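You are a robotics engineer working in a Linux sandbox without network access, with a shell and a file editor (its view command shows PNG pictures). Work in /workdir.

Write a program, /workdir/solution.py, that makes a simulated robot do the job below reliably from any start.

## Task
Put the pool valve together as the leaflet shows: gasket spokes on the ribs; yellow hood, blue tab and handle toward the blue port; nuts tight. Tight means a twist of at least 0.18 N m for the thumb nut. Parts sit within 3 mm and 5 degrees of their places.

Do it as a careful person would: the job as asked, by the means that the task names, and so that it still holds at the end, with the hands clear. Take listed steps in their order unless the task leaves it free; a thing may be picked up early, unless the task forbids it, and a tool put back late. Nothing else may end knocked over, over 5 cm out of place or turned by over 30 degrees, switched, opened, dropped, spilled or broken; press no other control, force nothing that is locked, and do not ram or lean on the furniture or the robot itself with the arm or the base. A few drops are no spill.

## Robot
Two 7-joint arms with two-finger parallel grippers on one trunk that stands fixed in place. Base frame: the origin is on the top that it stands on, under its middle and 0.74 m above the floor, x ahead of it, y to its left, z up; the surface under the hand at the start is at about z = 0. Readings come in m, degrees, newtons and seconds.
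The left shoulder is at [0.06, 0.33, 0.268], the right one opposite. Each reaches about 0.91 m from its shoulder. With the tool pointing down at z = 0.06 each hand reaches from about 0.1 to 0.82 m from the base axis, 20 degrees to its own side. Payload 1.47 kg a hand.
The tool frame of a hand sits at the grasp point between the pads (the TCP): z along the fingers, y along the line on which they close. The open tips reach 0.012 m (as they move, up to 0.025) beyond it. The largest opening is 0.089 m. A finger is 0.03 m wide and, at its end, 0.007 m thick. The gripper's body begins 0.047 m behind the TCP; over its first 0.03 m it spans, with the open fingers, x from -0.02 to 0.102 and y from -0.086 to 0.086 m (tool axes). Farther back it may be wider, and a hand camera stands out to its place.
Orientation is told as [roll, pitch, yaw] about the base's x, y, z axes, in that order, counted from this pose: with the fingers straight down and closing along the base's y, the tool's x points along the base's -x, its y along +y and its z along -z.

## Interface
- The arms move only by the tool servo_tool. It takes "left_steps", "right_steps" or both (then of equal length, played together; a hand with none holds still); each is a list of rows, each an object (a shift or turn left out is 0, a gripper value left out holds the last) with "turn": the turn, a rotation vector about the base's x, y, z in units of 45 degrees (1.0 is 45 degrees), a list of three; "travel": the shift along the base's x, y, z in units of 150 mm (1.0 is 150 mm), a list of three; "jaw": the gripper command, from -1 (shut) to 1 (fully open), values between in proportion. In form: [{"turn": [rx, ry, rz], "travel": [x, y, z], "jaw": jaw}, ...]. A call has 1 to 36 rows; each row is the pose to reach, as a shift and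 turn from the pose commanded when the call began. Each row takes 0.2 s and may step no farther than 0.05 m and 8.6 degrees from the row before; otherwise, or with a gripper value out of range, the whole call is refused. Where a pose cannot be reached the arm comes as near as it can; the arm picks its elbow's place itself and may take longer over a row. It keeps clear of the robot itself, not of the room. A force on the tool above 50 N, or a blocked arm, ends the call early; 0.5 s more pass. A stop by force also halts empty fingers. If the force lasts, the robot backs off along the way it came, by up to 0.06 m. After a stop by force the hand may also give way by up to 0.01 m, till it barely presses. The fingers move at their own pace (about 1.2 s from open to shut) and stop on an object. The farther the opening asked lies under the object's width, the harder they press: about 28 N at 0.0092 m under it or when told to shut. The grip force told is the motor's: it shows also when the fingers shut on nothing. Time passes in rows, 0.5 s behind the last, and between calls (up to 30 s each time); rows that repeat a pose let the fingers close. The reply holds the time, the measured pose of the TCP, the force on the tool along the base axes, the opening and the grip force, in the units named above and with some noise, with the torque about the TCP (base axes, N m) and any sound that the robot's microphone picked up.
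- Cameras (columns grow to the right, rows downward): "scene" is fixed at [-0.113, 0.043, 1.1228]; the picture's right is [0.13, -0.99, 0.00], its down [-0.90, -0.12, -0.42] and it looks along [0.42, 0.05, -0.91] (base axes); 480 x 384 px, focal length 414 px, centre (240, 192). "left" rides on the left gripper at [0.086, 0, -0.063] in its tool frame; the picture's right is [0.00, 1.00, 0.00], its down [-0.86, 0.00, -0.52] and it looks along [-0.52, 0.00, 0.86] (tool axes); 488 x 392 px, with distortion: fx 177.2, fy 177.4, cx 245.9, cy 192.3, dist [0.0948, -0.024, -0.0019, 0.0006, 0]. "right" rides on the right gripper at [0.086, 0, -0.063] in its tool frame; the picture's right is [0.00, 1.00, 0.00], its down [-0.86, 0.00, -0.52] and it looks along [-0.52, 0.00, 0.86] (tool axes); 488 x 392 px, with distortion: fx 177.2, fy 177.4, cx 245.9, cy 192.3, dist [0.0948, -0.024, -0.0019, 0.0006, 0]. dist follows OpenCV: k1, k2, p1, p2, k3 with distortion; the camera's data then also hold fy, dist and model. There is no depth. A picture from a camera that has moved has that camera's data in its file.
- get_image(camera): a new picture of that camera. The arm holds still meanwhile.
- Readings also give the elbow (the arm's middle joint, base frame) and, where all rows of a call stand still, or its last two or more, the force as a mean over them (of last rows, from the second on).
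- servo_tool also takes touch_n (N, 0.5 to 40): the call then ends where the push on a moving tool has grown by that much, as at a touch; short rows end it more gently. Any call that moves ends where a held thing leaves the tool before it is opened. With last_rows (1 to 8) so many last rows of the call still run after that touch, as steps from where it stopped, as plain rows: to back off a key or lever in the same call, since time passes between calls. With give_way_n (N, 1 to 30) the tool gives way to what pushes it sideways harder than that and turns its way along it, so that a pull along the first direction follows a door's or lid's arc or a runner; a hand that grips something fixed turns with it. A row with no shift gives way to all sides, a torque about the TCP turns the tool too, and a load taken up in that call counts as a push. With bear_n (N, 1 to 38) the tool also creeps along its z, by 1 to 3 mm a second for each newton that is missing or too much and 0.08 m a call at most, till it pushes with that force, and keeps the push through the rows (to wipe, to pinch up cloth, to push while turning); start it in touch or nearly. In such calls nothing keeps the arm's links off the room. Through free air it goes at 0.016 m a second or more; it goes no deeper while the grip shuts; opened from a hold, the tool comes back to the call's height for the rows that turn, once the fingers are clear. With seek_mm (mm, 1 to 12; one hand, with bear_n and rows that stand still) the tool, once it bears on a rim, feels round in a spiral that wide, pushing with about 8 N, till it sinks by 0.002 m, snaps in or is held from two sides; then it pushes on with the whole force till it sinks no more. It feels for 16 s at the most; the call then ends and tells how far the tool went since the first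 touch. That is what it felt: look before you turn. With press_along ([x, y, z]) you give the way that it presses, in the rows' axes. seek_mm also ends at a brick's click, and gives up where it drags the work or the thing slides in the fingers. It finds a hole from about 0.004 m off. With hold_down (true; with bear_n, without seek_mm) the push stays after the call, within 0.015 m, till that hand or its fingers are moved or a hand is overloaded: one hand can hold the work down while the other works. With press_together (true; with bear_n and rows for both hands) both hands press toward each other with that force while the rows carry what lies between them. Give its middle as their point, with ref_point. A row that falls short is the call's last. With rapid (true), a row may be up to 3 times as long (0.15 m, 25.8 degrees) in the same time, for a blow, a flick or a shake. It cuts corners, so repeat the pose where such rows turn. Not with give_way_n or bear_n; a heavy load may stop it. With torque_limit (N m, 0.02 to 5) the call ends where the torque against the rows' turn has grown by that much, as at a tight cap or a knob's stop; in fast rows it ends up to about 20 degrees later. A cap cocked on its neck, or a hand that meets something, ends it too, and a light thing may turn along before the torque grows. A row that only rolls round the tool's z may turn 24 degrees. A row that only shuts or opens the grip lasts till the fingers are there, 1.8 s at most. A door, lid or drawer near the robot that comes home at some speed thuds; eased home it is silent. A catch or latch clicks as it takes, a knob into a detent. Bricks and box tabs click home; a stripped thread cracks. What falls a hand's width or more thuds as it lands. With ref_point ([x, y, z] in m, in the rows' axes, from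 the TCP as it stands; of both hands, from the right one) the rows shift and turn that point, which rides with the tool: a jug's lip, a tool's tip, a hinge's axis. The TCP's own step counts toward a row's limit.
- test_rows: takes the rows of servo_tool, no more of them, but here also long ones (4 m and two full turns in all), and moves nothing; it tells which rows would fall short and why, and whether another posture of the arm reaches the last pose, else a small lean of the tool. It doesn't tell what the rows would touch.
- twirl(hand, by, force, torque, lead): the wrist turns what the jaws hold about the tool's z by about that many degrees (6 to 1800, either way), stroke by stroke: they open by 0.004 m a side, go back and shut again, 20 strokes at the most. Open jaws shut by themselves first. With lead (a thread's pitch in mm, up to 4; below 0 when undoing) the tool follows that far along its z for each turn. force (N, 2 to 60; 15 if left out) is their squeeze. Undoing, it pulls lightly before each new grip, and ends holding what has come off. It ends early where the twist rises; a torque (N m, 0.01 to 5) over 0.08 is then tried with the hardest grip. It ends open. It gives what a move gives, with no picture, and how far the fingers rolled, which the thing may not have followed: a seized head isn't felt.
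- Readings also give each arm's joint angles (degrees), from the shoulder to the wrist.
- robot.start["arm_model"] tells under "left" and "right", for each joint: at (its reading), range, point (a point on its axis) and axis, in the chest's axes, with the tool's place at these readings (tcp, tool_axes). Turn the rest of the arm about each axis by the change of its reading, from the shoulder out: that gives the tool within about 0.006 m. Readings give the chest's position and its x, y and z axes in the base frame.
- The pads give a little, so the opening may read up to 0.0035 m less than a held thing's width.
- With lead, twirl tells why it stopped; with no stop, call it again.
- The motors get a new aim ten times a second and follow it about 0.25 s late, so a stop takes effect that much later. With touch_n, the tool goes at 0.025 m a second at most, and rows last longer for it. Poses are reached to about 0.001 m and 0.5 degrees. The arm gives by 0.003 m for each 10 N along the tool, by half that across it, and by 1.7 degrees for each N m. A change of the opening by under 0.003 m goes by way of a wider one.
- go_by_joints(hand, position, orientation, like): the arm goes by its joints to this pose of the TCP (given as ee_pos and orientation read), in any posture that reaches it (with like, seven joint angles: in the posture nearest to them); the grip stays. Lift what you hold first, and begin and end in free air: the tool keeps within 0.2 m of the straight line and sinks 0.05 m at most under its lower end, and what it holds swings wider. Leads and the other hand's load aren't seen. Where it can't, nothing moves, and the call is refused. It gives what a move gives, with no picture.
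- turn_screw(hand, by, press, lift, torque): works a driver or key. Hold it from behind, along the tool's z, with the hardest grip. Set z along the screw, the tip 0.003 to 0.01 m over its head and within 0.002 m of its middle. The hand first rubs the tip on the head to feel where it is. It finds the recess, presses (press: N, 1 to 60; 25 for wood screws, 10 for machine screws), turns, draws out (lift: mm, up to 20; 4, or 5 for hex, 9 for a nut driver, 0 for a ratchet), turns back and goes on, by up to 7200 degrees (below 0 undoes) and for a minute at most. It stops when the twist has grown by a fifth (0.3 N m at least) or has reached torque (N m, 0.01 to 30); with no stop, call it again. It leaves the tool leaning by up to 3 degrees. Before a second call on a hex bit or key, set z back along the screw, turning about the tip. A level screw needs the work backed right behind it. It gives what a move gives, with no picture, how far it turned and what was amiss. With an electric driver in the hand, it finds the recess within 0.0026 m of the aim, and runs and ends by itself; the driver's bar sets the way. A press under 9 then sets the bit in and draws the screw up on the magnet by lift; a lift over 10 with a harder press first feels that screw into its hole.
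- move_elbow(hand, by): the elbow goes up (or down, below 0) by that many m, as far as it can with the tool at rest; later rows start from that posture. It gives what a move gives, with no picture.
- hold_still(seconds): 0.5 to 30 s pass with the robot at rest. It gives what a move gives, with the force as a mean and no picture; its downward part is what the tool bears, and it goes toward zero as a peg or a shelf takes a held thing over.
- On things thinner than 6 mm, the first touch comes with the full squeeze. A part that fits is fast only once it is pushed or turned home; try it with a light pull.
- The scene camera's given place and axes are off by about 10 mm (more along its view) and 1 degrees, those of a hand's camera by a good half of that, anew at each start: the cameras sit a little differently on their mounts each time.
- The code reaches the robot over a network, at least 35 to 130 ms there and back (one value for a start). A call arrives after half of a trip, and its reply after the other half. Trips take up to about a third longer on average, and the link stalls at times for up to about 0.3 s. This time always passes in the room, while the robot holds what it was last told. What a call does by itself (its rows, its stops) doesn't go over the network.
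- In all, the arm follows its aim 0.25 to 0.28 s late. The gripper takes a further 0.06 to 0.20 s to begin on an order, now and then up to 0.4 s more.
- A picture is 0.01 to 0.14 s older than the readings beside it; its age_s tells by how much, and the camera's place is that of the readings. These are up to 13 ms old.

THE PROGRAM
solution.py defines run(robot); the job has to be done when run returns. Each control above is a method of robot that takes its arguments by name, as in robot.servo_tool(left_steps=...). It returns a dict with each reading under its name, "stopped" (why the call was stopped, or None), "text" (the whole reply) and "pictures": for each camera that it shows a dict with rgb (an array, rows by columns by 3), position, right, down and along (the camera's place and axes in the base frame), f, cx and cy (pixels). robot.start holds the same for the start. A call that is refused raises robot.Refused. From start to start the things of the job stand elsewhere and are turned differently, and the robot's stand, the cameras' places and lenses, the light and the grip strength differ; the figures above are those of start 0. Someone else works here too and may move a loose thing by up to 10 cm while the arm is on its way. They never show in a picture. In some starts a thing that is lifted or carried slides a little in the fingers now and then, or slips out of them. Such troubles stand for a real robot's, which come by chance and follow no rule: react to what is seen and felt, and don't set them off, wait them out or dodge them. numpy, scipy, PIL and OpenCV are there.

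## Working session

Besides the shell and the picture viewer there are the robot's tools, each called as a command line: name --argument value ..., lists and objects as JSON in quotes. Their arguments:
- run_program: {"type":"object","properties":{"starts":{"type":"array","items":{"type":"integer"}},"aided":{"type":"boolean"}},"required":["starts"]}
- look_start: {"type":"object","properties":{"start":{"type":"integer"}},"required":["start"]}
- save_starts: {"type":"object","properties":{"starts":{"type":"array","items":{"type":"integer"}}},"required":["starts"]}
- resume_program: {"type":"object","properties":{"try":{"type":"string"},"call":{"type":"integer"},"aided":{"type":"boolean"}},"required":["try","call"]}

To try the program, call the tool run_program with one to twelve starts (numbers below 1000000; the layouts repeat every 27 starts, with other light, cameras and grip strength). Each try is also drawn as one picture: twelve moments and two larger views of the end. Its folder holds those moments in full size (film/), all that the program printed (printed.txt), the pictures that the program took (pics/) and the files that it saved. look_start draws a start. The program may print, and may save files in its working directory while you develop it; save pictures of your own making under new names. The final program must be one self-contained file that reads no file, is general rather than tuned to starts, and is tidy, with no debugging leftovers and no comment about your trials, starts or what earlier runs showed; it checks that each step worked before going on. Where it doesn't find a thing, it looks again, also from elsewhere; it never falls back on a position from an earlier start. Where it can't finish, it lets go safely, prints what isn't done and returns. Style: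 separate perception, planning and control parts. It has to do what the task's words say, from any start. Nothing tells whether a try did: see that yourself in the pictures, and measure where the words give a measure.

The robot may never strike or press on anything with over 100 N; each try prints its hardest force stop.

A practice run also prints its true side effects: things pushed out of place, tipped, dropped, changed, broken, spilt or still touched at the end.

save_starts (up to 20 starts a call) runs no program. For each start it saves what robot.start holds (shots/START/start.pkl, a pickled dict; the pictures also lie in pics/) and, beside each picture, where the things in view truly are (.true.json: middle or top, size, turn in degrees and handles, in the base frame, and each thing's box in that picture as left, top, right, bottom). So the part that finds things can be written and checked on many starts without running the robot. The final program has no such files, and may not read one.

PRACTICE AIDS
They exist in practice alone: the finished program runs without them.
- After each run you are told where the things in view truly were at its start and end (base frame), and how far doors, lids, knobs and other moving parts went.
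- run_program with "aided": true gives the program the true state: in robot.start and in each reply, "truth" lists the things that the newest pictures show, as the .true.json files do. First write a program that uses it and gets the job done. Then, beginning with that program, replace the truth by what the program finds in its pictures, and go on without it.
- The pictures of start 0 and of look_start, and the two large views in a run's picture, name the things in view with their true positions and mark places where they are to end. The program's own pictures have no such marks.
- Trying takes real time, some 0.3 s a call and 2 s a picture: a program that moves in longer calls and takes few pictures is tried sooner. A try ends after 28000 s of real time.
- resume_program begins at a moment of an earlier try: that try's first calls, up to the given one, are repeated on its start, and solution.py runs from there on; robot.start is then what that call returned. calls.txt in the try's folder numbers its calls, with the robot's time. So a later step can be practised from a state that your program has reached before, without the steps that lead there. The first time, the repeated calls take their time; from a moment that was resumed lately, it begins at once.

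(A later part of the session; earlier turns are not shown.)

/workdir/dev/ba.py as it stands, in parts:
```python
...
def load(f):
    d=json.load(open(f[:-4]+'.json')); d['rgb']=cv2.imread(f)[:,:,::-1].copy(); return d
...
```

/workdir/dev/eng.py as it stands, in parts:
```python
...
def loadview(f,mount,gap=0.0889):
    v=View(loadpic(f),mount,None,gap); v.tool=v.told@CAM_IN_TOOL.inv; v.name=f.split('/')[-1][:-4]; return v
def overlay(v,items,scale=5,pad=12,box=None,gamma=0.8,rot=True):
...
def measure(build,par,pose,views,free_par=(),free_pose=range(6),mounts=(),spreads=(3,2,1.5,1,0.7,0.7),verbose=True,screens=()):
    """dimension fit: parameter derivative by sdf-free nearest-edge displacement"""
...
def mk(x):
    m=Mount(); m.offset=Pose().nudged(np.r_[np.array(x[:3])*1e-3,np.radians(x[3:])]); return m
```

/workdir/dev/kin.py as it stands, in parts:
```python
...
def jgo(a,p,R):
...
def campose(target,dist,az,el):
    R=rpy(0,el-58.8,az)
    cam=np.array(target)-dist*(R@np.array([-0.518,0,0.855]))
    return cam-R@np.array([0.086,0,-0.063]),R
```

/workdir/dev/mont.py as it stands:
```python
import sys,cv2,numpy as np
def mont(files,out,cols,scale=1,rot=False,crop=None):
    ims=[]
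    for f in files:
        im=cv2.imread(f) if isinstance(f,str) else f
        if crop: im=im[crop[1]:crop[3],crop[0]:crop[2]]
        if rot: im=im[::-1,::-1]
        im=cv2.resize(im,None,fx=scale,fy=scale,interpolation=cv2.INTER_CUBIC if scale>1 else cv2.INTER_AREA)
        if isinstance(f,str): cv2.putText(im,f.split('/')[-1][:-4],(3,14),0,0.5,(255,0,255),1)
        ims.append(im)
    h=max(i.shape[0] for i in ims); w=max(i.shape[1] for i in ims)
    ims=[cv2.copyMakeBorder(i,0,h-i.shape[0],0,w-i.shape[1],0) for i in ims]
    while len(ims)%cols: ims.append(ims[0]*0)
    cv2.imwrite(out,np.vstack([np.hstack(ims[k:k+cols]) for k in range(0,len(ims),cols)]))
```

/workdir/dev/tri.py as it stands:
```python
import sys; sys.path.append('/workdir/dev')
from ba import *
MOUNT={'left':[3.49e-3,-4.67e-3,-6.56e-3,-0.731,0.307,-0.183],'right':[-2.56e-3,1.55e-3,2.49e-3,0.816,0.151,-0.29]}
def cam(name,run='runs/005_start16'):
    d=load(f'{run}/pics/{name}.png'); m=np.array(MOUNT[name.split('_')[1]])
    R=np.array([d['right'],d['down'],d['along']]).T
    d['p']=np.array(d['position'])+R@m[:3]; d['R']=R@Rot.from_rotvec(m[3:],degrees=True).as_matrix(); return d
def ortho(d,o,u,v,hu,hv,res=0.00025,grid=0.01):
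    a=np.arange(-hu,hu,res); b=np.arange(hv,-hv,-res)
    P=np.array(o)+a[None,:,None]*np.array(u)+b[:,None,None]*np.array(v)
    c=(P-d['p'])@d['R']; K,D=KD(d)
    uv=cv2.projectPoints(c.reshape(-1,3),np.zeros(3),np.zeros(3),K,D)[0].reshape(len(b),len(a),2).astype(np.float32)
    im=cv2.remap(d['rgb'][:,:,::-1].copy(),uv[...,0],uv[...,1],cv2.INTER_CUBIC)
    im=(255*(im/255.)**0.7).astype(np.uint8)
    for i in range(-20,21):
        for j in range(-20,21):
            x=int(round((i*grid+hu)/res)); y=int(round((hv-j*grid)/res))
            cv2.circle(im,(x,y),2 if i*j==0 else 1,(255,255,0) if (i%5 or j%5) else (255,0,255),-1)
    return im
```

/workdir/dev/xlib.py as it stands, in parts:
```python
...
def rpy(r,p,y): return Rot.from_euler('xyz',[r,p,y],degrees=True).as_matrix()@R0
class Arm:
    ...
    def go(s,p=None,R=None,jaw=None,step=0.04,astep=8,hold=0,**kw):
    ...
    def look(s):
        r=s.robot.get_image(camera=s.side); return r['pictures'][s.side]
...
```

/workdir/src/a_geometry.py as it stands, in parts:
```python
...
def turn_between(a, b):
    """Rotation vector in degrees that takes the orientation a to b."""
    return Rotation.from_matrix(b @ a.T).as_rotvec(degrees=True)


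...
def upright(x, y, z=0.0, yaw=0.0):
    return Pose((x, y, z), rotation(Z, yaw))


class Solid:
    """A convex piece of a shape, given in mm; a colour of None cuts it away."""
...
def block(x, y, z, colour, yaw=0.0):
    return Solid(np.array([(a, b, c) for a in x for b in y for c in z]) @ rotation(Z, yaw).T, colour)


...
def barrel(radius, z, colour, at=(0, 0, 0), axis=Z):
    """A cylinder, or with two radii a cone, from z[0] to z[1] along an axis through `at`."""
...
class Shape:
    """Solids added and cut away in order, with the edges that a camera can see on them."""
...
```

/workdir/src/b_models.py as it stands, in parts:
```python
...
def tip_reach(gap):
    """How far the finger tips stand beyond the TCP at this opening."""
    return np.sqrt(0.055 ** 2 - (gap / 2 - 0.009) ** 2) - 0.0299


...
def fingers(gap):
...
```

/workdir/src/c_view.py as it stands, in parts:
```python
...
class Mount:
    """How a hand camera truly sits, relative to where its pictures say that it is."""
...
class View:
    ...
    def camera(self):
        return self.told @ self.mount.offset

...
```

View /tmp/a.png

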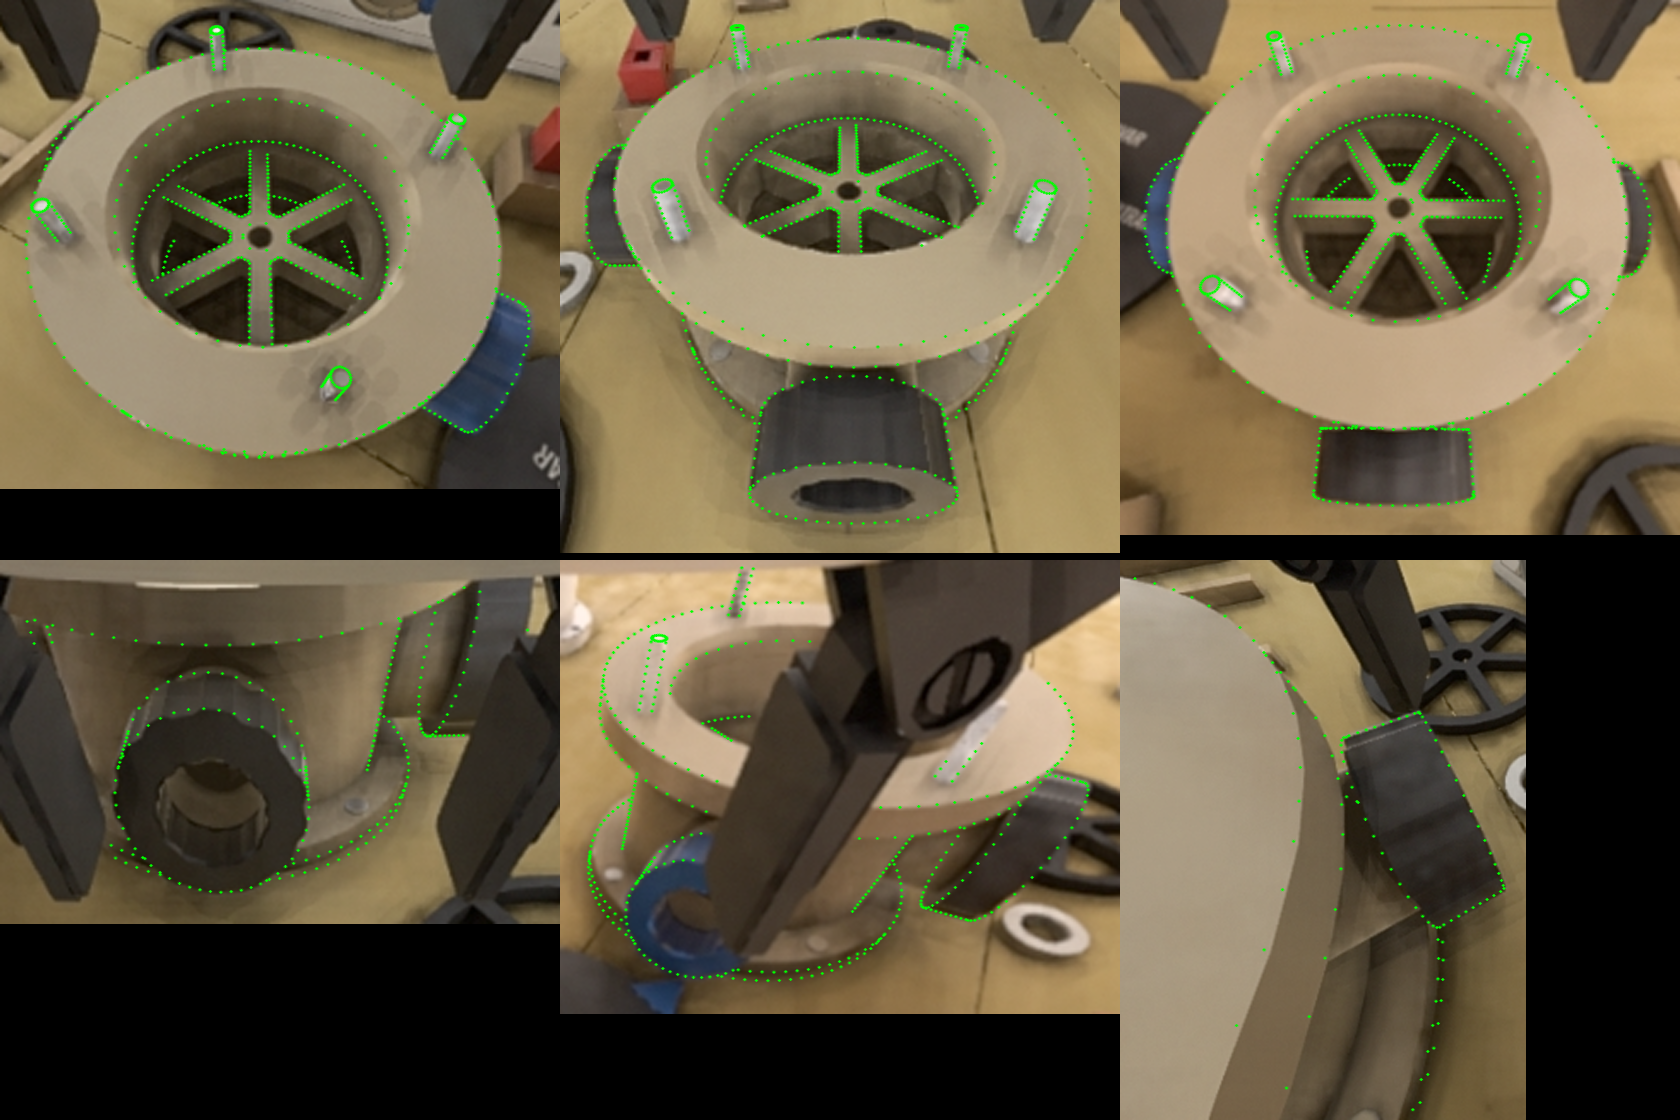

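```bash
cd /workdir/dev; cat > m_body.py <<'EOF'
from eng import *
ML=mk([3.91,-3.76,-6.45,-0.558,0.055,-0.088]); MR=mk([-2.62,0.91,2.61,0.783,0.081,-0.21])
def V(*n): return [loadview(f'/workdir/runs/005_start16/pics/{x}.png',ML if 'left' in x else MR) for x in n]
import inspect,time
def P(f): return {k:v.default for k,v in inspect.signature(f).parameters.items()}
def body(R=87.7,top=86,bore=58,cham=61.5,chz=6,rib=51,w=4.5,hub=13.5,hole=5,ring=51.5,sr=75,st=107.5,sw=2.7,fl=10,wall=65,pr=27.5,p0=87.5,p1=105.5,pz=43,base=6,BR=83.6,ph=15):
    s=[barrel(BR,(0,base),'beige'),barrel(wall,(1,top-1),'beige'),barrel(R,(top-fl,top),'beige'),barrel(bore,(rib,top-chz),None),barrel((bore,cham),(top-chz,top),None),barrel(ring,(8,rib),None)]
    s+=[block((-55,55),(-w,w),(7,rib),'beige',a) for a in (0,60,120)]+[barrel(hub,(7,rib),'beige'),barrel(hole,(12,rib),None)]
    for a in (45,135,225,315): s.append(barrel(sw,(top,st),'steel',sr*np.array([np.cos(np.radians(a)),np.sin(np.radians(a)),0])))
    for ax,c in ((X,'blue'),(Y,'dark'),(-X,'dark')): s+=[barrel(pr,(p0,p1),c,(0,0,pz),ax),barrel(ph,(p0,p1),None,(0,0,pz),ax)]
    return Shape(*s)
if __name__=='__main__':
    par=P(body)
    vs=V('060_left','065_left','069_left','074_left','079_left','084_left','160_right','165_right','169_right')
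    vs+=V('055_left','102_right','121_right')
    pose=upright(0.34,0.1,0,-90); t=time.time()
    par,pose=measure(body,par,pose,vs,['R','top','cham','chz','rib','w','hub','hole','ring','sr','st','sw','bore','fl','ph'],[0,1,5],[ML,MR],spreads=(2,1.5,1,.7,.7))
    for v in vs:
        _,q=measure(body,par,pose,[v],spreads=(1,.7,.7),verbose=False); d=pose.inv@q; c=q.inv@v.camera; c0=pose.inv@v.camera
        print(v.name,((q(np.array([0,0,.07]))-pose(np.array([0,0,.07])))*1e3).round(2),turn_between(pose.R,q.R).round(2))
    mont([overlay(v,[(body(**par),pose)],800) for v in (vs[4],vs[7])],'/tmp/a.png',2)
EOF
python3 m_body.py
```

```text
[('060_left', 1027, 0.45, 0.33), ('065_left', 1112, 0.42, 0.36), ('069_left', 1130, 0.39, 0.38), ('074_left', 1071, 0.39, 0.39), ('079_left', 1102, 0.5, 0.29), ('084_left', 1090, 0.49, 0.29), ('160_right', 1022, 0.32, 0.43), ('165_right', 1130, 0.37, 0.38), ('169_right', 1113, 0.37, 0.38), ('055_left', 381, 0.32, 0.39), ('102_right', 640, 0.39, 0.34), ('121_right', 391, 0.42, 0.33)]
pose [340.25  99.7    0.  ] yaw -90.07 tilt 0.00
R=87.71(0.01), top=85.90(0.02), cham=60.68(0.02), chz=4.33(0.04), rib=51.00(0.03), w=4.57(0.01), hub=13.50(0.04), hole=5.53(0.03), ring=50.55(0.03), sr=74.94(0.02), st=106.81(0.03), sw=2.58(0.01), bore=57.88(0.02), fl=10.31(0.04), ph=15.57(0.03)
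mount [ 3.26 -3.66 -6.44] [-0.54   0.241 -0.12 ]
mount [-2.78  0.89  2.44] [ 0.783  0.137 -0.208]
060_left [ 0.05 -0.27  0.09] [-0.22 -0.08 -0.12]
065_left [ 0.06 -0.39  0.13] [-0.18  0.   -0.06]
069_left [-0.   -0.36  0.05] [-0.33  0.01  0.1 ]
074_left [ 0.03 -0.44  0.05] [-0.18 -0.1   0.08]
079_left [ 0.04  0.13 -0.02] [ 0.14 -0.01  0.01]
084_left [ 0.1   0.09 -0.12] [-0.04  0.01  0.01]
160_right [-0.19  0.75  0.22] [ 0.05  0.36 -0.  ]
165_right [0.01 0.4  0.17] [ 0.07 -0.04 -0.16]
169_right [-0.28  0.15  0.31] [-0.07  0.37  0.17]
055_left [-0.34  0.01 -0.61] [ 0.18 -0.18 -0.14]
102_right [-0.01 -0.03  0.  ] [-0.01 -0.01  0.08]
121_right [0.02 0.1  0.08] [ 0.05  0.05 -0.18]
```

View /tmp/a.png

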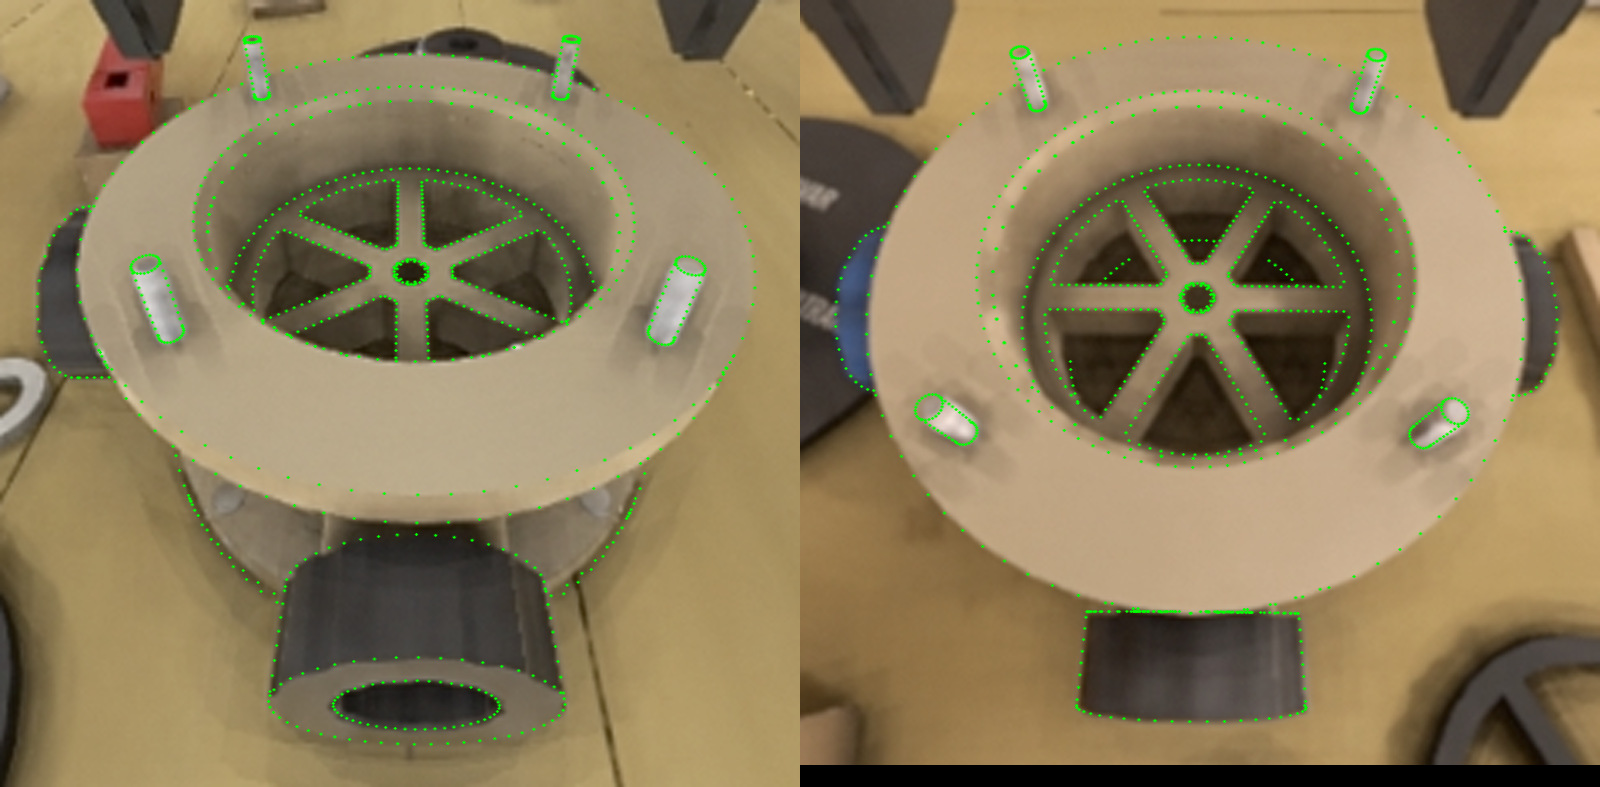

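```bash
cd /workdir/dev; sed -i "s/^MOUNT=.*/MOUNT={'left':[3.26e-3,-3.66e-3,-6.44e-3,-0.54,0.241,-0.12],'right':[-2.78e-3,0.89e-3,2.44e-3,0.783,0.137,-0.208]}/; s#run='runs#run='/workdir/runs#; s/\.astype(np.float32)$/.astype(np.float32)-0.5/" tri.py
python3 -c "
from mont import *;from tri import *
def ax(y): y=np.radians(y); return np.array([np.cos(y),np.sin(y),0]),np.array([-np.sin(y),np.cos(y),0])
ims=[]
u,v=ax(-76); c=np.array([0.486,-0.063,0.0])
ims.append(ortho(cam('130_right'),c+[0,0,0.057],u,v,0.08,0.04,0.0002))
ims.append(ortho(cam('121_right'),c+[0,0,0.057],u,v,0.08,0.04,0.0002))
for n,s in (('111_right',-1),('116_right',1),('102_right',-1),('097_right',-1)):
  ims.append(ortho(cam(n),c+[0,0,0.03]+s*0.0125*v,u,[0,0,1],0.08,0.04,0.0002))
u,v=ax(-71); c=np.array([0.442,-0.265,0.018])
for n in ('135_right','144_right'): ims.append(ortho(cam(n),c,u,v,0.06,0.03,0.00015))
mont(ims,'/tmp/a.png',2)
"; python3 - <<'EOF'
import json
for s in (1,6,13,22):
  for c in ('scene','left','right'):
    for t in json.load(open(f'/workdir/shots/{s}/pics/000_{c}.true.json'))['things']:
        if 'handle' in t['name'] and 'valve' in t['name'] or 'rotor rest' in t['name']: print(s,c,t)
for t in json.load(open(f'/workdir/shots/4/pics/000_scene.true.json'))['things']:
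    if 'rotor' in t['name']: print(t)
EOF
```

```text
1 scene {'name': 'valve handle', 'centre': [0.467, -0.255, 0.013], 'size': [0.132, 0.025, 0.06], 'yaw': -10.0, 'tilt': 90, 'foot_top_z': [0.0, 0.025], 'box': [342, 153, 372, 203]}
1 left {'name': 'valve handle', 'centre': [0.467, -0.255, 0.013], 'size': [0.132, 0.025, 0.06], 'yaw': -10.0, 'tilt': 90, 'foot_top_z': [0.0, 0.025], 'box': [77, 125, 120, 183]}
1 right {'name': 'valve handle', 'centre': [0.467, -0.255, 0.013], 'size': [0.132, 0.025, 0.06], 'yaw': -10.0, 'tilt': 90, 'foot_top_z': [0.0, 0.025], 'box': [253, 152, 278, 200]}
6 scene {'name': 'valve handle', 'centre': [0.484, 0.099, 0.013], 'size': [0.132, 0.025, 0.06], 'yaw': 96.0, 'tilt': 90, 'foot_top_z': [0.0, 0.025], 'box': [276, 118, 312, 154]}
6 left {'name': 'valve handle', 'centre': [0.484, 0.099, 0.013], 'size': [0.132, 0.025, 0.06], 'yaw': 96.0, 'tilt': 90, 'foot_top_z': [0.0, 0.025], 'box': [216, 174, 271, 195]}
6 right {'name': 'valve handle', 'centre': [0.484, 0.099, 0.013], 'size': [0.132, 0.025, 0.06], 'yaw': 96.0, 'tilt': 90, 'foot_top_z': [0.0, 0.025], 'box': [384, 157, 468, 187]}
13 scene {'name': 'valve handle', 'centre': [0.382, -0.222, 0.013], 'size': [0.132, 0.025, 0.06], 'yaw': -84.0, 'tilt': 90, 'foot_top_z': [0.0, 0.025], 'box': [292, 222, 340, 247]}
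13 left {'name': 'valve handle', 'centre': [0.382, -0.222, 0.013], 'size': [0.132, 0.025, 0.06], 'yaw': -84.0, 'tilt': 90, 'foot_top_z': [0.0, 0.025], 'box': [8, 121, 94, 157]}
13 right {'name': 'valve handle', 'centre': [0.382, -0.222, 0.013], 'size': [0.132, 0.025, 0.06], 'yaw': -84.0, 'tilt': 90, 'foot_top_z': [0.0, 0.025], 'box': [195, 125, 251, 154]}
22 scene {'name': 'valve handle', 'centre': [0.48, 0.008, 0.013], 'size': [0.132, 0.025, 0.06], 'yaw': 116.0, 'tilt': 90, 'foot_top_z': [0.0, 0.025], 'box': [289, 229, 344, 261]}
22 left {'name': 'valve handle', 'centre': [0.48, 0.008, 0.013], 'size': [0.132, 0.025, 0.06], 'yaw': 116.0, 'tilt': 90, 'foot_top_z': [0.0, 0.025], 'box': [188, 165, 246, 203]}
22 right {'name': 'valve handle', 'centre': [0.48, 0.008, 0.013], 'size': [0.132, 0.025, 0.06], 'yaw': 116.0, 'tilt': 90, 'foot_top_z': [0.0, 0.025], 'box': [326, 154, 398, 195]}
{'name': 'valve rotor', 'centre': [0.392, 0.405, 0.053], 'size': [0.11, 0.11, 0.106], 'yaw': 172.0, 'tilt': 2, 'foot_top_z': [-0.002, 0.108], 'box': [150, 204, 181, 216]}
{'name': 'rotor rest', 'centre': [0.29, 0.61, 0.011], 'size': [0.08, 0.08, 0.022], 'yaw': -90.0, 'tilt': 0, 'foot_top_z': [0.0, 0.022], 'box': [107, 240, 141, 275]}
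```

View /tmp/a.png

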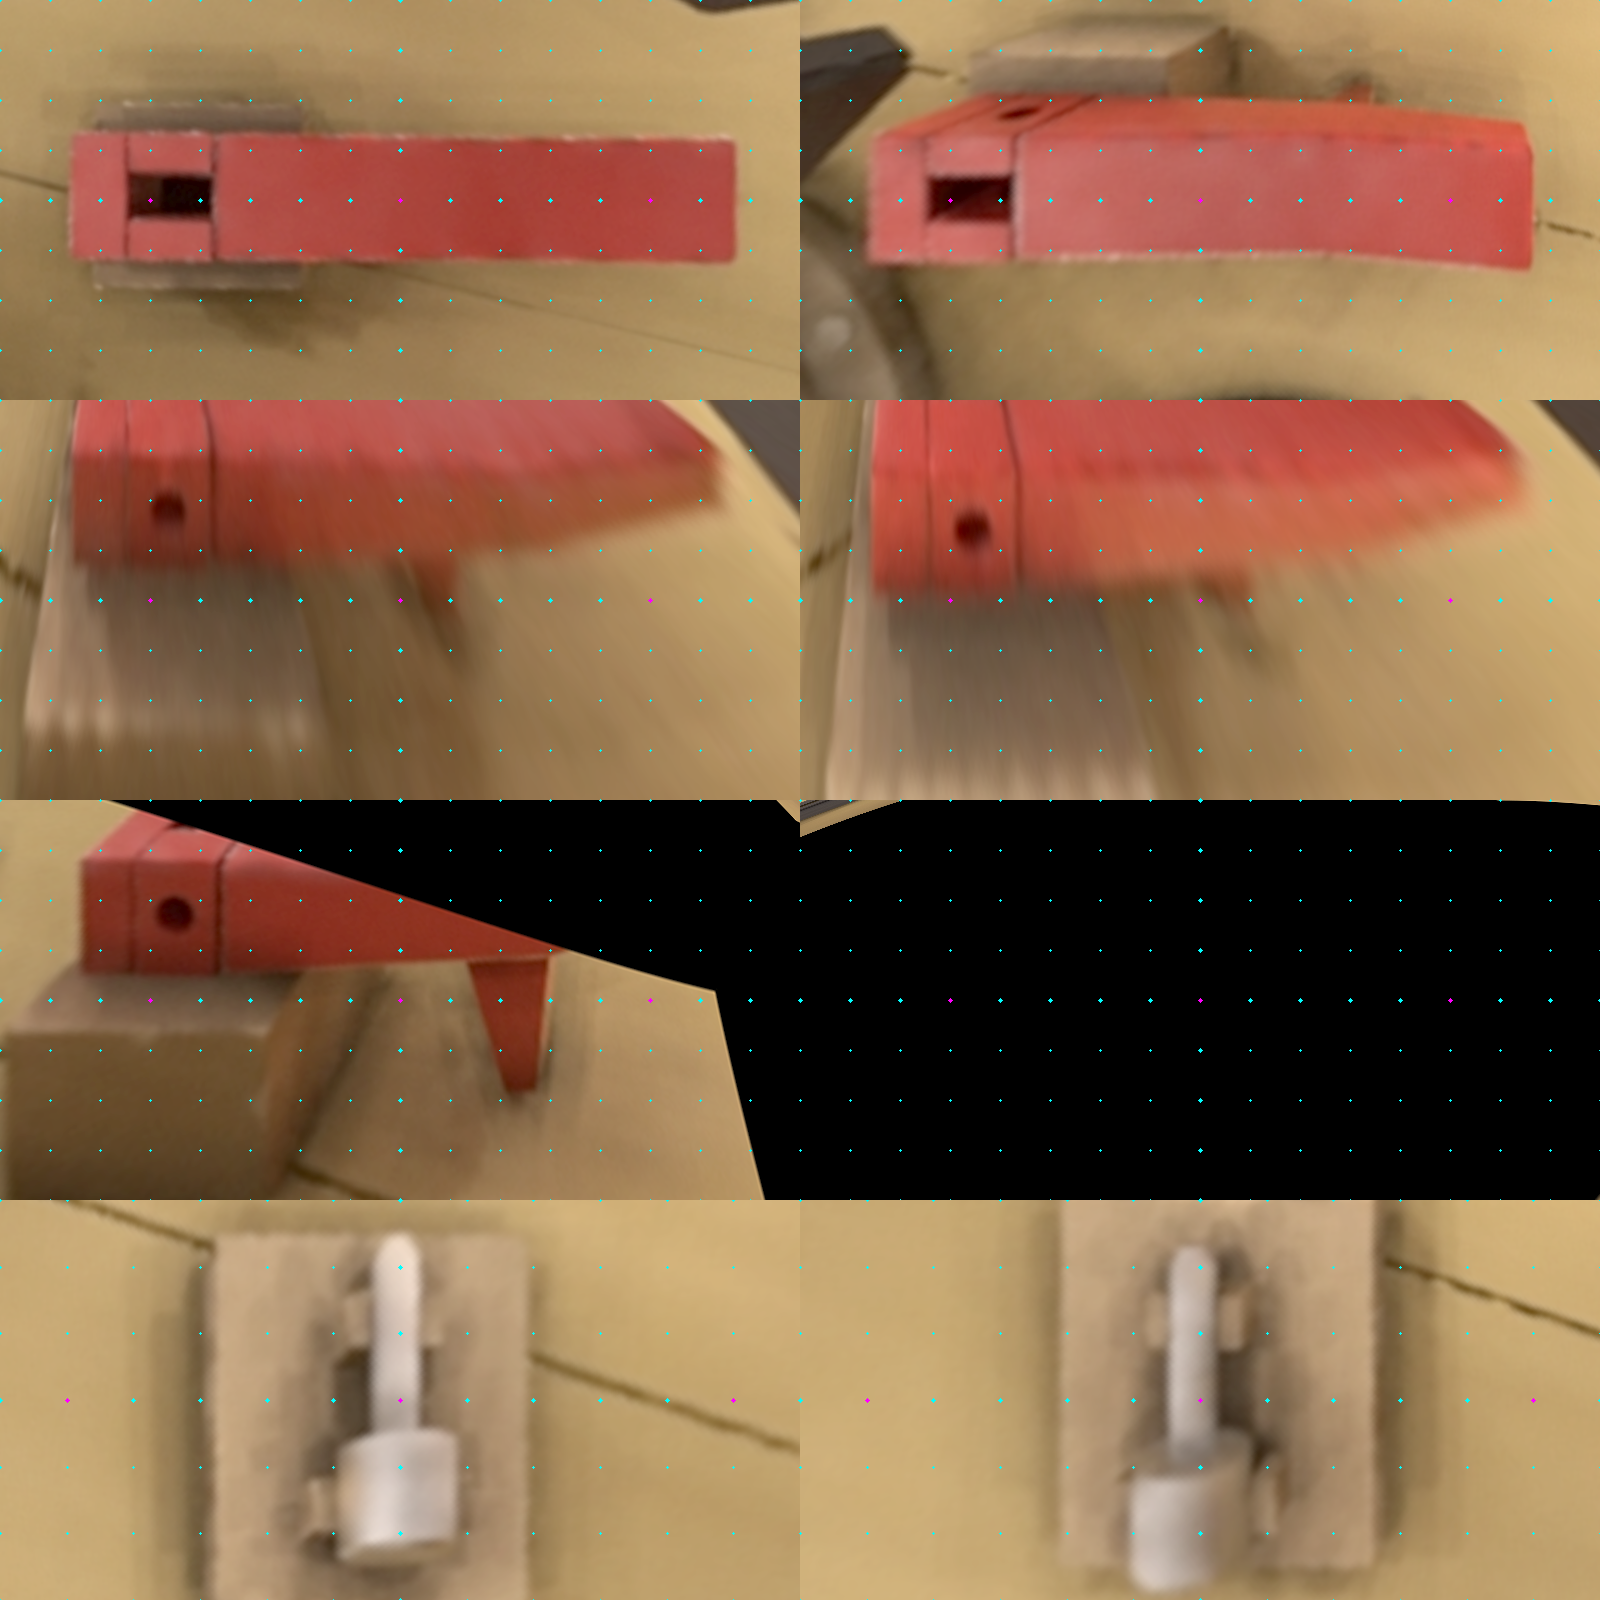

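```bash
cd /workdir; cat dev/xlib.py dev/kin.py > solution.py; cat >> solution.py <<'EOF'
def low(a,t,d,az,el,off=25):
    # the camera sees t at elevation el, 'off' degrees above the picture's middle toward its top
    R=rpy(0,el-off-58.8,az)
    dirn=np.array([np.cos(np.radians(az))*np.cos(np.radians(el)),np.sin(np.radians(az))*np.cos(np.radians(el)),-np.sin(np.radians(el))])
    cam=np.array(t)-d*dirn; p=cam-R@np.array([0.086,0,-0.063])
    a.go([a.cp[0],a.cp[1],max(a.cp[2],0.22)])
    if jgo(a,[p[0],p[1],max(0.22,p[2])],R):
        a.go(p,step=0.03,hold=1); a.look()
def view(a,t,d,az,el):
    p,R=campose(t,d,az,el)
    a.go([a.cp[0],a.cp[1],max(a.cp[2],0.2)])
    if jgo(a,[p[0],p[1],max(0.2,p[2])],R):
        a.go(p,step=0.03,hold=1); a.look()
def run(robot):
    L=Arm(robot,'left'); Rr=Arm(robot,'right')
    B=[0.34,0.1,0.08]
    jgo(L,[0.3,0.45,0.3],rpy(0,0,90))
    for az,el in ((30,58),(150,58),(270,58)): view(L,B,0.17,az,el)
    for az,el in ((40,45),(100,40),(-40,45)): low(L,[0.476,0.406,0.08],0.075,az,el)
    low(L,[0.476,0.406,0.03],0.12,50,25,10)
    low(L,[0.201,0.303,0.003],0.075,-80,50,20)
    low(L,[0.34,0.1,0.05],0.11,-60,75,30)
    low(L,[0.287,0.153,0.1],0.05,-60,35,20)
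    L.go([L.cp[0],L.cp[1],0.3]); jgo(L,[0.3,0.4,0.3],rpy(0,0,90))
    jgo(Rr,[0.3,-0.3,0.3],rpy(0,0,-90))
    for az,el in ((-60,58),(-180,58),(-280,58)): view(Rr,B,0.17,az,el)
    for az,el in ((-16,45),(-106,40),(-60,55),(45,45),(74,40)): low(Rr,[0.492,-0.241,0.015],0.07,az,el)
    for az,el in ((-90,50),(-20,35)): low(Rr,[0.374,-0.298,0.015],0.06,az,el,20)
    for az,el in ((-90,60),(-30,55),(-150,55),(45,55)): low(Rr,[0.541,-0.16,0.02],0.11,az,el,15)
    Rr.go([Rr.cp[0],Rr.cp[1],0.3])
EOF
```

```text
(no output)
```

run_program --starts '[12]'

```text
start 12: the program ran to its end; ended at 150 s after 99 calls; force stops 0; side effects: none; picture: runs/006_start12/film.png
truly, at the start (base frame, m): spoked gasket middle [0.493, 0.212, 0.004], turned -122.0 degrees; valve rotor middle [0.476, 0.406, 0.052], turned 142.0 degrees; thrust washer middle [0.201, 0.303, 0.003], turned -122.0 degrees; valve spring middle [0.139, 0.201, 0.012], turned 43.0 degrees; valve cover middle [0.243, -0.147, 0.021], turned 27.0 degrees; valve handle middle [0.541, -0.16, 0.013], turned 179.0 degrees; handle pin middle [0.492, -0.241, 0.018], turned -106.0 degrees; thumb nut middle [0.271, -0.414, 0.009], turned -31.0 degrees; thumb nut middle [0.374, -0.298, 0.009], turned 87.0 degrees; thumb nut middle [0.428, 0.039, 0.009], turned 96.0 degrees; thumb nut middle [0.274, -0.341, 0.009], turned 6.0 degrees; pin holder middle [0.492, -0.241, 0.009], turned -106.0 degrees; handle rest middle [0.48, -0.074, 0.017], turned -90.0 degrees; leaflet middle [0.694, 0.103, 0.133], turned -91.0 degrees; gasket rest middle [0.34, 0.31, 0.006], turned -90.0 degrees
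truly, at the end (base frame, m): spoked gasket middle [0.493, 0.212, 0.004], turned -122.0 degrees; valve rotor middle [0.476, 0.406, 0.052], turned 142.0 degrees; thrust washer middle [0.201, 0.303, 0.003], turned -122.0 degrees; valve spring middle [0.139, 0.201, 0.012], turned 43.0 degrees; valve cover middle [0.243, -0.147, 0.021], turned 27.0 degrees; valve handle middle [0.541, -0.16, 0.013], turned 179.0 degrees; handle pin middle [0.492, -0.241, 0.018], turned -106.0 degrees; thumb nut middle [0.271, -0.414, 0.009], turned -31.0 degrees; thumb nut middle [0.374, -0.298, 0.009], turned 87.0 degrees; thumb nut middle [0.428, 0.039, 0.009], turned 96.0 degrees; thumb nut middle [0.274, -0.341, 0.009], turned 6.0 degrees; rotor rest middle [0.34, 0.46, 0.011], turned -90.0 degrees; handle rest middle [0.48, -0.074, 0.017], turned -90.0 degrees; gasket rest middle [0.34, 0.31, 0.006], turned -90.0 degrees; pin holder middle [0.492, -0.241, 0.009], turned -106.0 degrees; leaflet middle [0.694, 0.103, 0.133], turned -91.0 degrees
  8. -48.  -0. 144.  -0.  84. -82.] 0.0 -> [7.4, -48.0, -0.1, 143.6, -0.2, 84.4, -82.4] [-0.0004  0.     -0.0002] 65.3 None
jgo [0.338 0.103 0.2  ] [  0.  -1. -60.] [ 57.  10.   0. 109.  -1.  61. -62.] 0.0 -> [55.9, 10.2, 1.9, 109.2, -1.3, 61.0, -61.7] [-0.0008  0.0002 -0.0014] 68.0 None
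jgo [0.343 0.1   0.2  ] [   0.   -1. -180.] [ 57.  10.  -0. 109.   1.  61.  56.] 0.0 -> [60.0, 10.5, -3.9, 108.6, 1.6, 61.5, 55.4] [0.0002 0.0001 0.0002] 73.2 None
jgo [0.339 0.097 0.2  ] [ 0. -1. 80.] [ 57.   9.  -0. 111.   0.  59. 156.] 0.0 -> [60.7, 8.5, -4.3, 111.6, 1.1, 59.1, 155.9] [ 0.0004 -0.0003 -0.0001] 78.0 None
jgo [ 0.547 -0.257  0.22 ] [  0. -39. -16.] [  10.  -11.   -0.  142.  -52.   20. -109.] 0.0 -> [10.5, -11.0, -0.6, 142.4, -52.1, 20.3, -109.4] [-0.0004 -0.0003  0.0002] 86.3 None
jgo [ 0.478 -0.291  0.22 ] [   0.  -44. -106.] [ 23.  11.   0. 110. -32.  91. -41.] 0.0 -> [23.6, 11.1, 0.1, 109.5, -32.2, 90.8, -41.3] [-0.0001  0.0004 -0.0001] 92.0 None
jgo [ 0.525 -0.298  0.22 ] [ -0. -29. -60.] [ 15.  -5.   0. 129. -35.  54. -85.] 0.0 -> [16.7, -4.9, -1.5, 128.4, -35.4, 54.3, -84.1] [-0.0003  0.0002 -0.0004] 97.1 None
jgo [ 0.532 -0.201  0.22 ] [  0. -39.  45.] [ 12. -11.   0. 141.  54.  25. 102.] 0.0 -> [7.9, -10.7, 3.8, 141.1, 54.9, 25.6, 101.3] [-0.     -0.0005  0.    ] 105.2 None
jgo [ 0.506 -0.191  0.22 ] [  0. -44.  74.] [  2.  -7.  -0. 135.  56.  52.  71.] 0.0 -> [6.9, -6.8, -4.8, 135.0, 56.2, 51.7, 71.7] [ 0.0003 -0.     -0.0004] 110.0 None
jgo [ 0.374 -0.365  0.22 ] [  0. -29. -90.] [ 12. -27.   0. 146. -30.  70. -65.] 0.0 -> [11.7, -26.7, 0.9, 146.3, -29.8, 69.9, -65.0] [ 0.0001 -0.0004  0.0002] 116.9 None
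jgo [ 0.427 -0.317  0.22 ] [  0. -44. -20.] [   4.  -42.   -1.  168.  -54.   21. -110.] 0.0 -> [4.7, -41.9, -0.6, 168.1, -54.8, 21.2, -109.3] [-0.0002 -0.0003 -0.0001] 122.4 None
jgo [ 0.541 -0.204  0.22 ] [ -0. -14. -90.] [ 20.   9.   0. 107. -14.  69. -64.] 0.0 -> [16.5, 9.2, 4.1, 107.0, -14.4, 69.5, -63.8] [ 0.      0.0002 -0.0001] 128.1 None
jgo [ 0.574 -0.179  0.22 ] [ -0. -19. -30.] [  21.    5.    0.  116.  -20.   48. -117.] 0.0 -> [16.2, 5.2, 5.0, 116.1, -19.9, 48.6, -116.9] [-0.0004  0.      0.0001] 133.3 None
jgo [ 0.508 -0.179  0.22 ] [   0.  -19. -150.] [20. 16.  0. 96. -3. 86. -9.] 0.0 -> [20.1, 16.0, 0.2, 96.2, -3.3, 86.1, -8.8] [ 0.0003  0.     -0.0001] 139.5 None
jgo [ 0.568 -0.133  0.22 ] [  0. -19.  45.] [ 19.   4.  -0. 119.  13.  40. 145.] 0.0 -> [22.0, 3.9, -3.2, 119.5, 13.0, 40.4, 145.0] [-0.0004 -0.0001 -0.0006] 146.5 None
```

```bash
cd /workdir; grep -E "REF|STOP" runs/006_start12/printed.txt; python3 -c "
import sys,glob;sys.path.append('dev');from mont import *
f=sorted(glob.glob('runs/006_start12/pics/*.png'))[3:]
print(len(f),[x.split('/')[-1][:-4] for x in f])
g=f[3:10]+f[13:]
mont(g,'/tmp/a.png',6,1.5,True,(144,20,344,250))
"
```

```text
REF [0.21098543 0.24636983 0.22      ] [ 6.36110936e-15 -2.88000000e+01 -8.00000000e+01] [-14. -82.  -1. 172.  28.  92.  86.] 2.5530554432535526e-07 it found no way there; nothing moved
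23 ['006_left', '011_left', '016_left', '021_left', '026_left', '031_left', '036_left', '043_left', '048_left', '057_right', '062_right', '066_right', '072_right', '077_right', '082_right', '087_right', '092_right', '097_right', '101_right', '106_right', '111_right', '116_right', '120_right']
```

View /tmp/a.png

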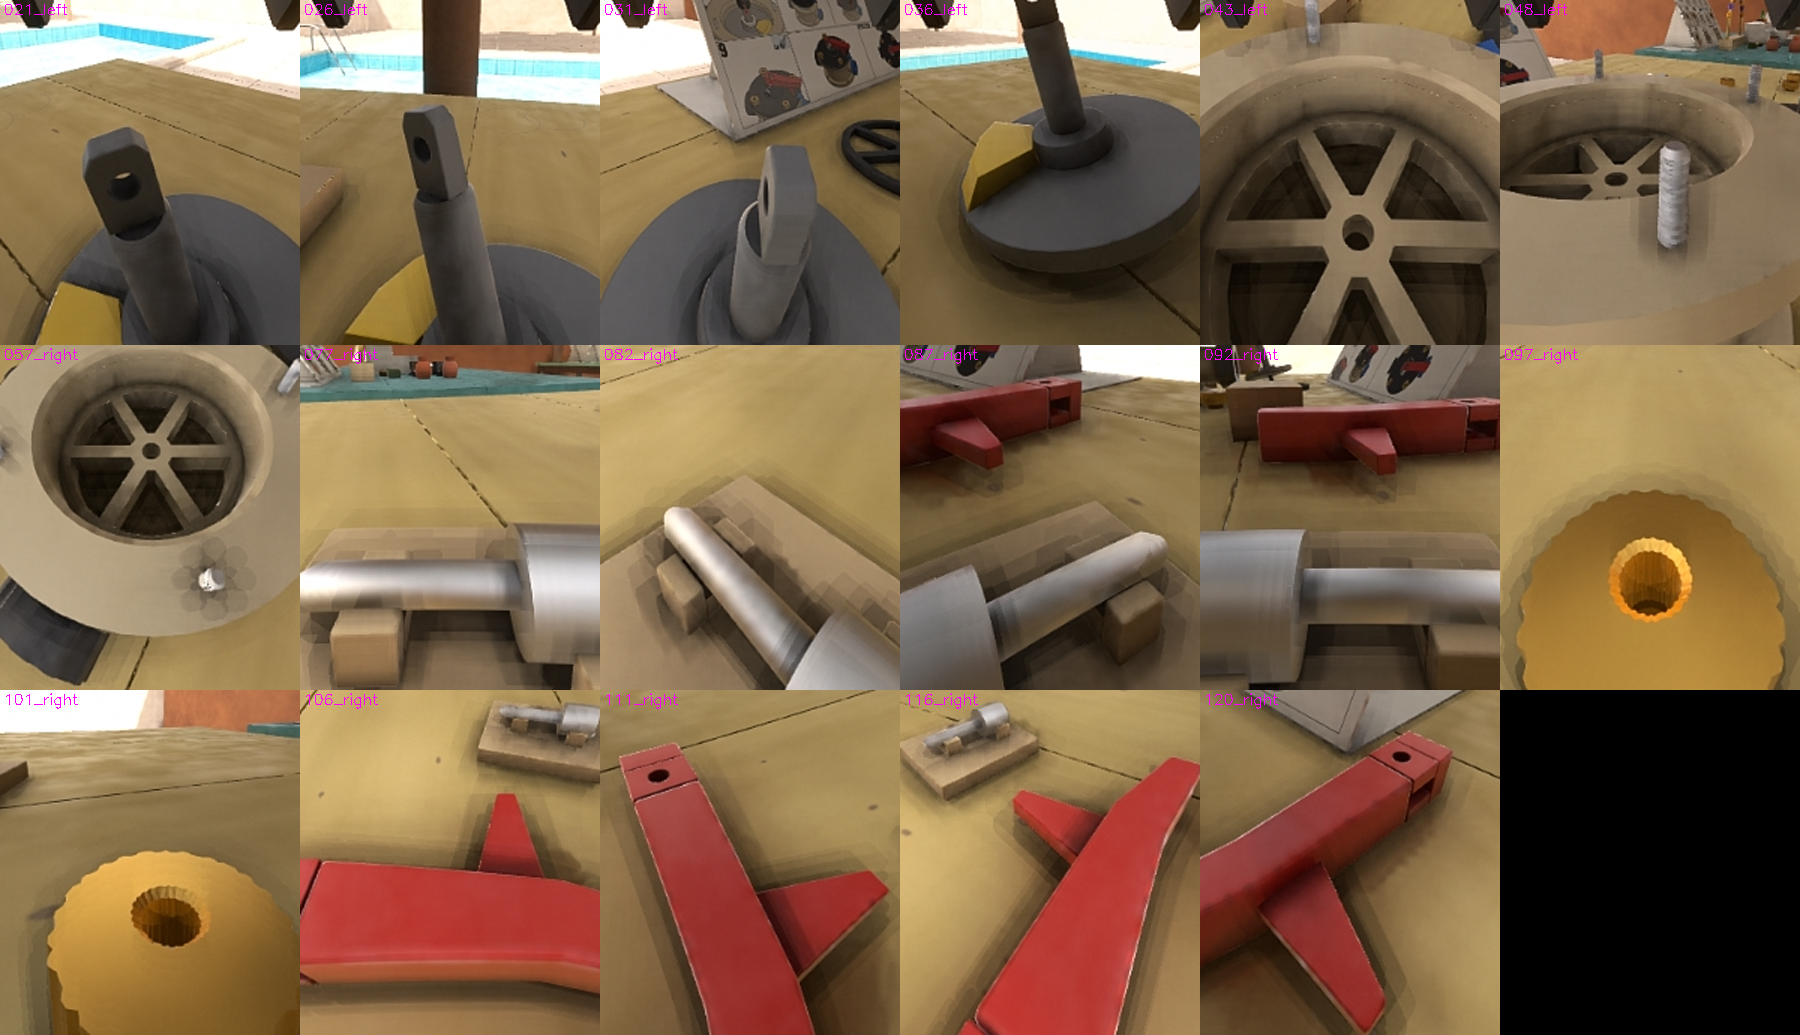

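```bash
cd /workdir/dev; cat > m_parts.py <<'EOF'
from m_body import *
M2L=Mount(); M2R=Mount()
def W(*n): return [loadview(f'/workdir/runs/006_start12/pics/{x}.png',M2L if 'left' in x else M2R) for x in n]
bp=P(body); bp.update(R=87.7,top=86,cham=60.7,chz=4.3,rib=51,w=4.55,hub=13.5,hole=5.5,ring=50.6,sr=75,st=106.8,sw=2.6,bore=57.9,fl=10.3,ph=15.5)
if __name__=='__main__':
    for vs,m in ((W('006_left','011_left','016_left','043_left','048_left'),M2L),(W('057_right','062_right','066_right'),M2R)):
        par,pose=measure(body,bp,upright(0.34,0.1,0,-90),vs,[],[0,1,5],[m],spreads=(6,5,4,3,2,1.5,1,.7,.7))
    for v in W('077_right','097_right'): print(v.told.p,v.camera.p)
    mont([overlay(v,[(body(**par),pose)],800) for v in W('043_left','048_left')],'/tmp/a.png',2)
EOF
python3 m_parts.py
```

```text
[('006_left', 1013, 0.28, 0.47), ('011_left', 1089, 0.34, 0.42), ('016_left', 1069, 0.32, 0.43), ('043_left', 740, 0.17, 0.49), ('048_left', 795, 0.14, 0.63)]
pose [339.78 101.34   0.  ] yaw -90.06 tilt 0.00

mount [ 0.89 -0.27 -4.92] [-0.469  0.682 -0.019]
[('057_right', 1066, 0.11, 0.55), ('062_right', 1164, 0.11, 0.51), ('066_right', 1121, 0.13, 0.49)]
pose [339.91 100.68   0.  ] yaw -94.59 tilt 0.00

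mount [  8.72 -14.61  -4.86] [-0.646 -2.429  4.777]
[ 0.5082 -0.1884  0.0599] [ 0.51889857 -0.18266707  0.0470225 ]
[ 0.373  -0.26    0.0615] [ 0.38167434 -0.24848111  0.05124199]
```

View /tmp/a.png

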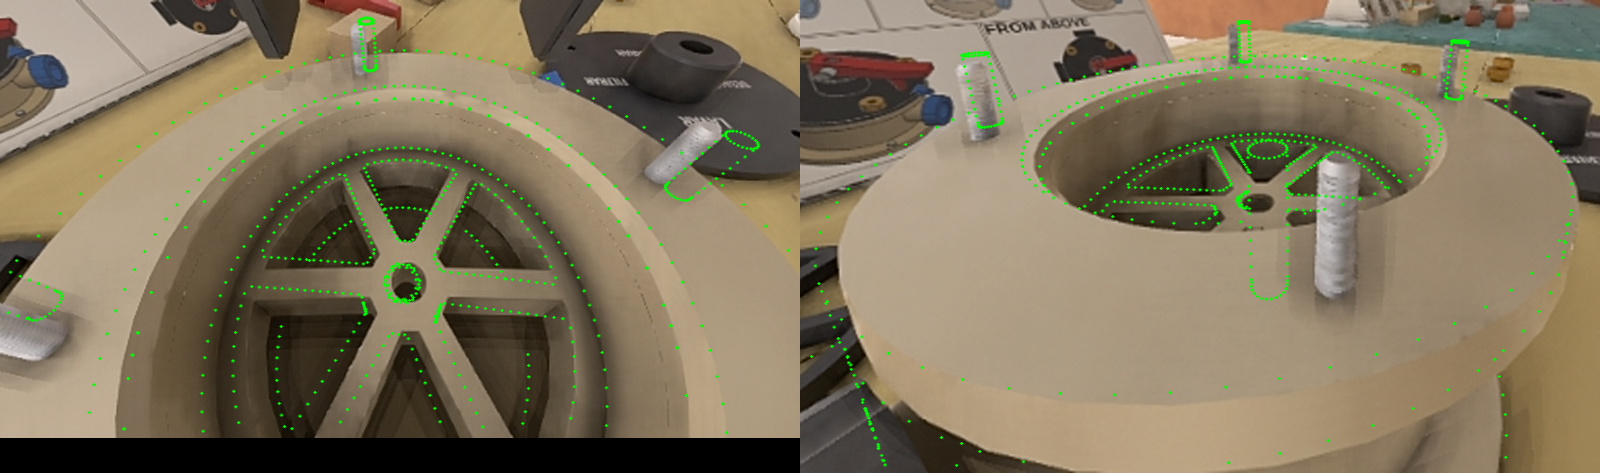

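```bash
cd /workdir/dev; cat > m_fing.py <<'EOF'
from m_body import *
def pads(gap=88.9,w=15.5,t=6.5,tip=0,ch=2,L=39,i0=0,bw=9,bt=12.5,b0=9):
    inner=gap/2; tp=tip_reach(gap*MM)/MM+tip; S=[]
    for s in (-1,1):
        out=[(x*w,tp-L) for x in (-1,1)]+[(x*w,tp-ch) for x in (-1,1)]+[(x*(w-ch),tp) for x in (-1,1)]
        S.append(Solid([(x,s*y,z) for x,z in out for y in (inner+i0,inner+t)],'dark'))
        S.append(block((-bw,bw),(s*(inner+5),s*(inner+bt)),(tp-46,tp-b0),'dark'))
    return Shape(*S)
if __name__=='__main__':
    import eng
    ims=[]
    for n,g in (('165_right',88.9),('154_right',88.9),('187_right',44.2),('194_right',0.0),('084_left',88.9),('040_left',88.9)):
        v=V(n)[0]; v.gap=g*MM; v.hidden=lambda p,s=(): np.zeros(len(p),bool)
        ims.append(overlay(v,[(fingers(g*MM),v.tool)],box=[70,205,290,392] if g else [140,205,360,392],scale=2.7,gamma=0.5,rot=False))
    mont(ims,'/tmp/a.png',3)
EOF
python3 m_fing.py
```

```text
(no output)
```

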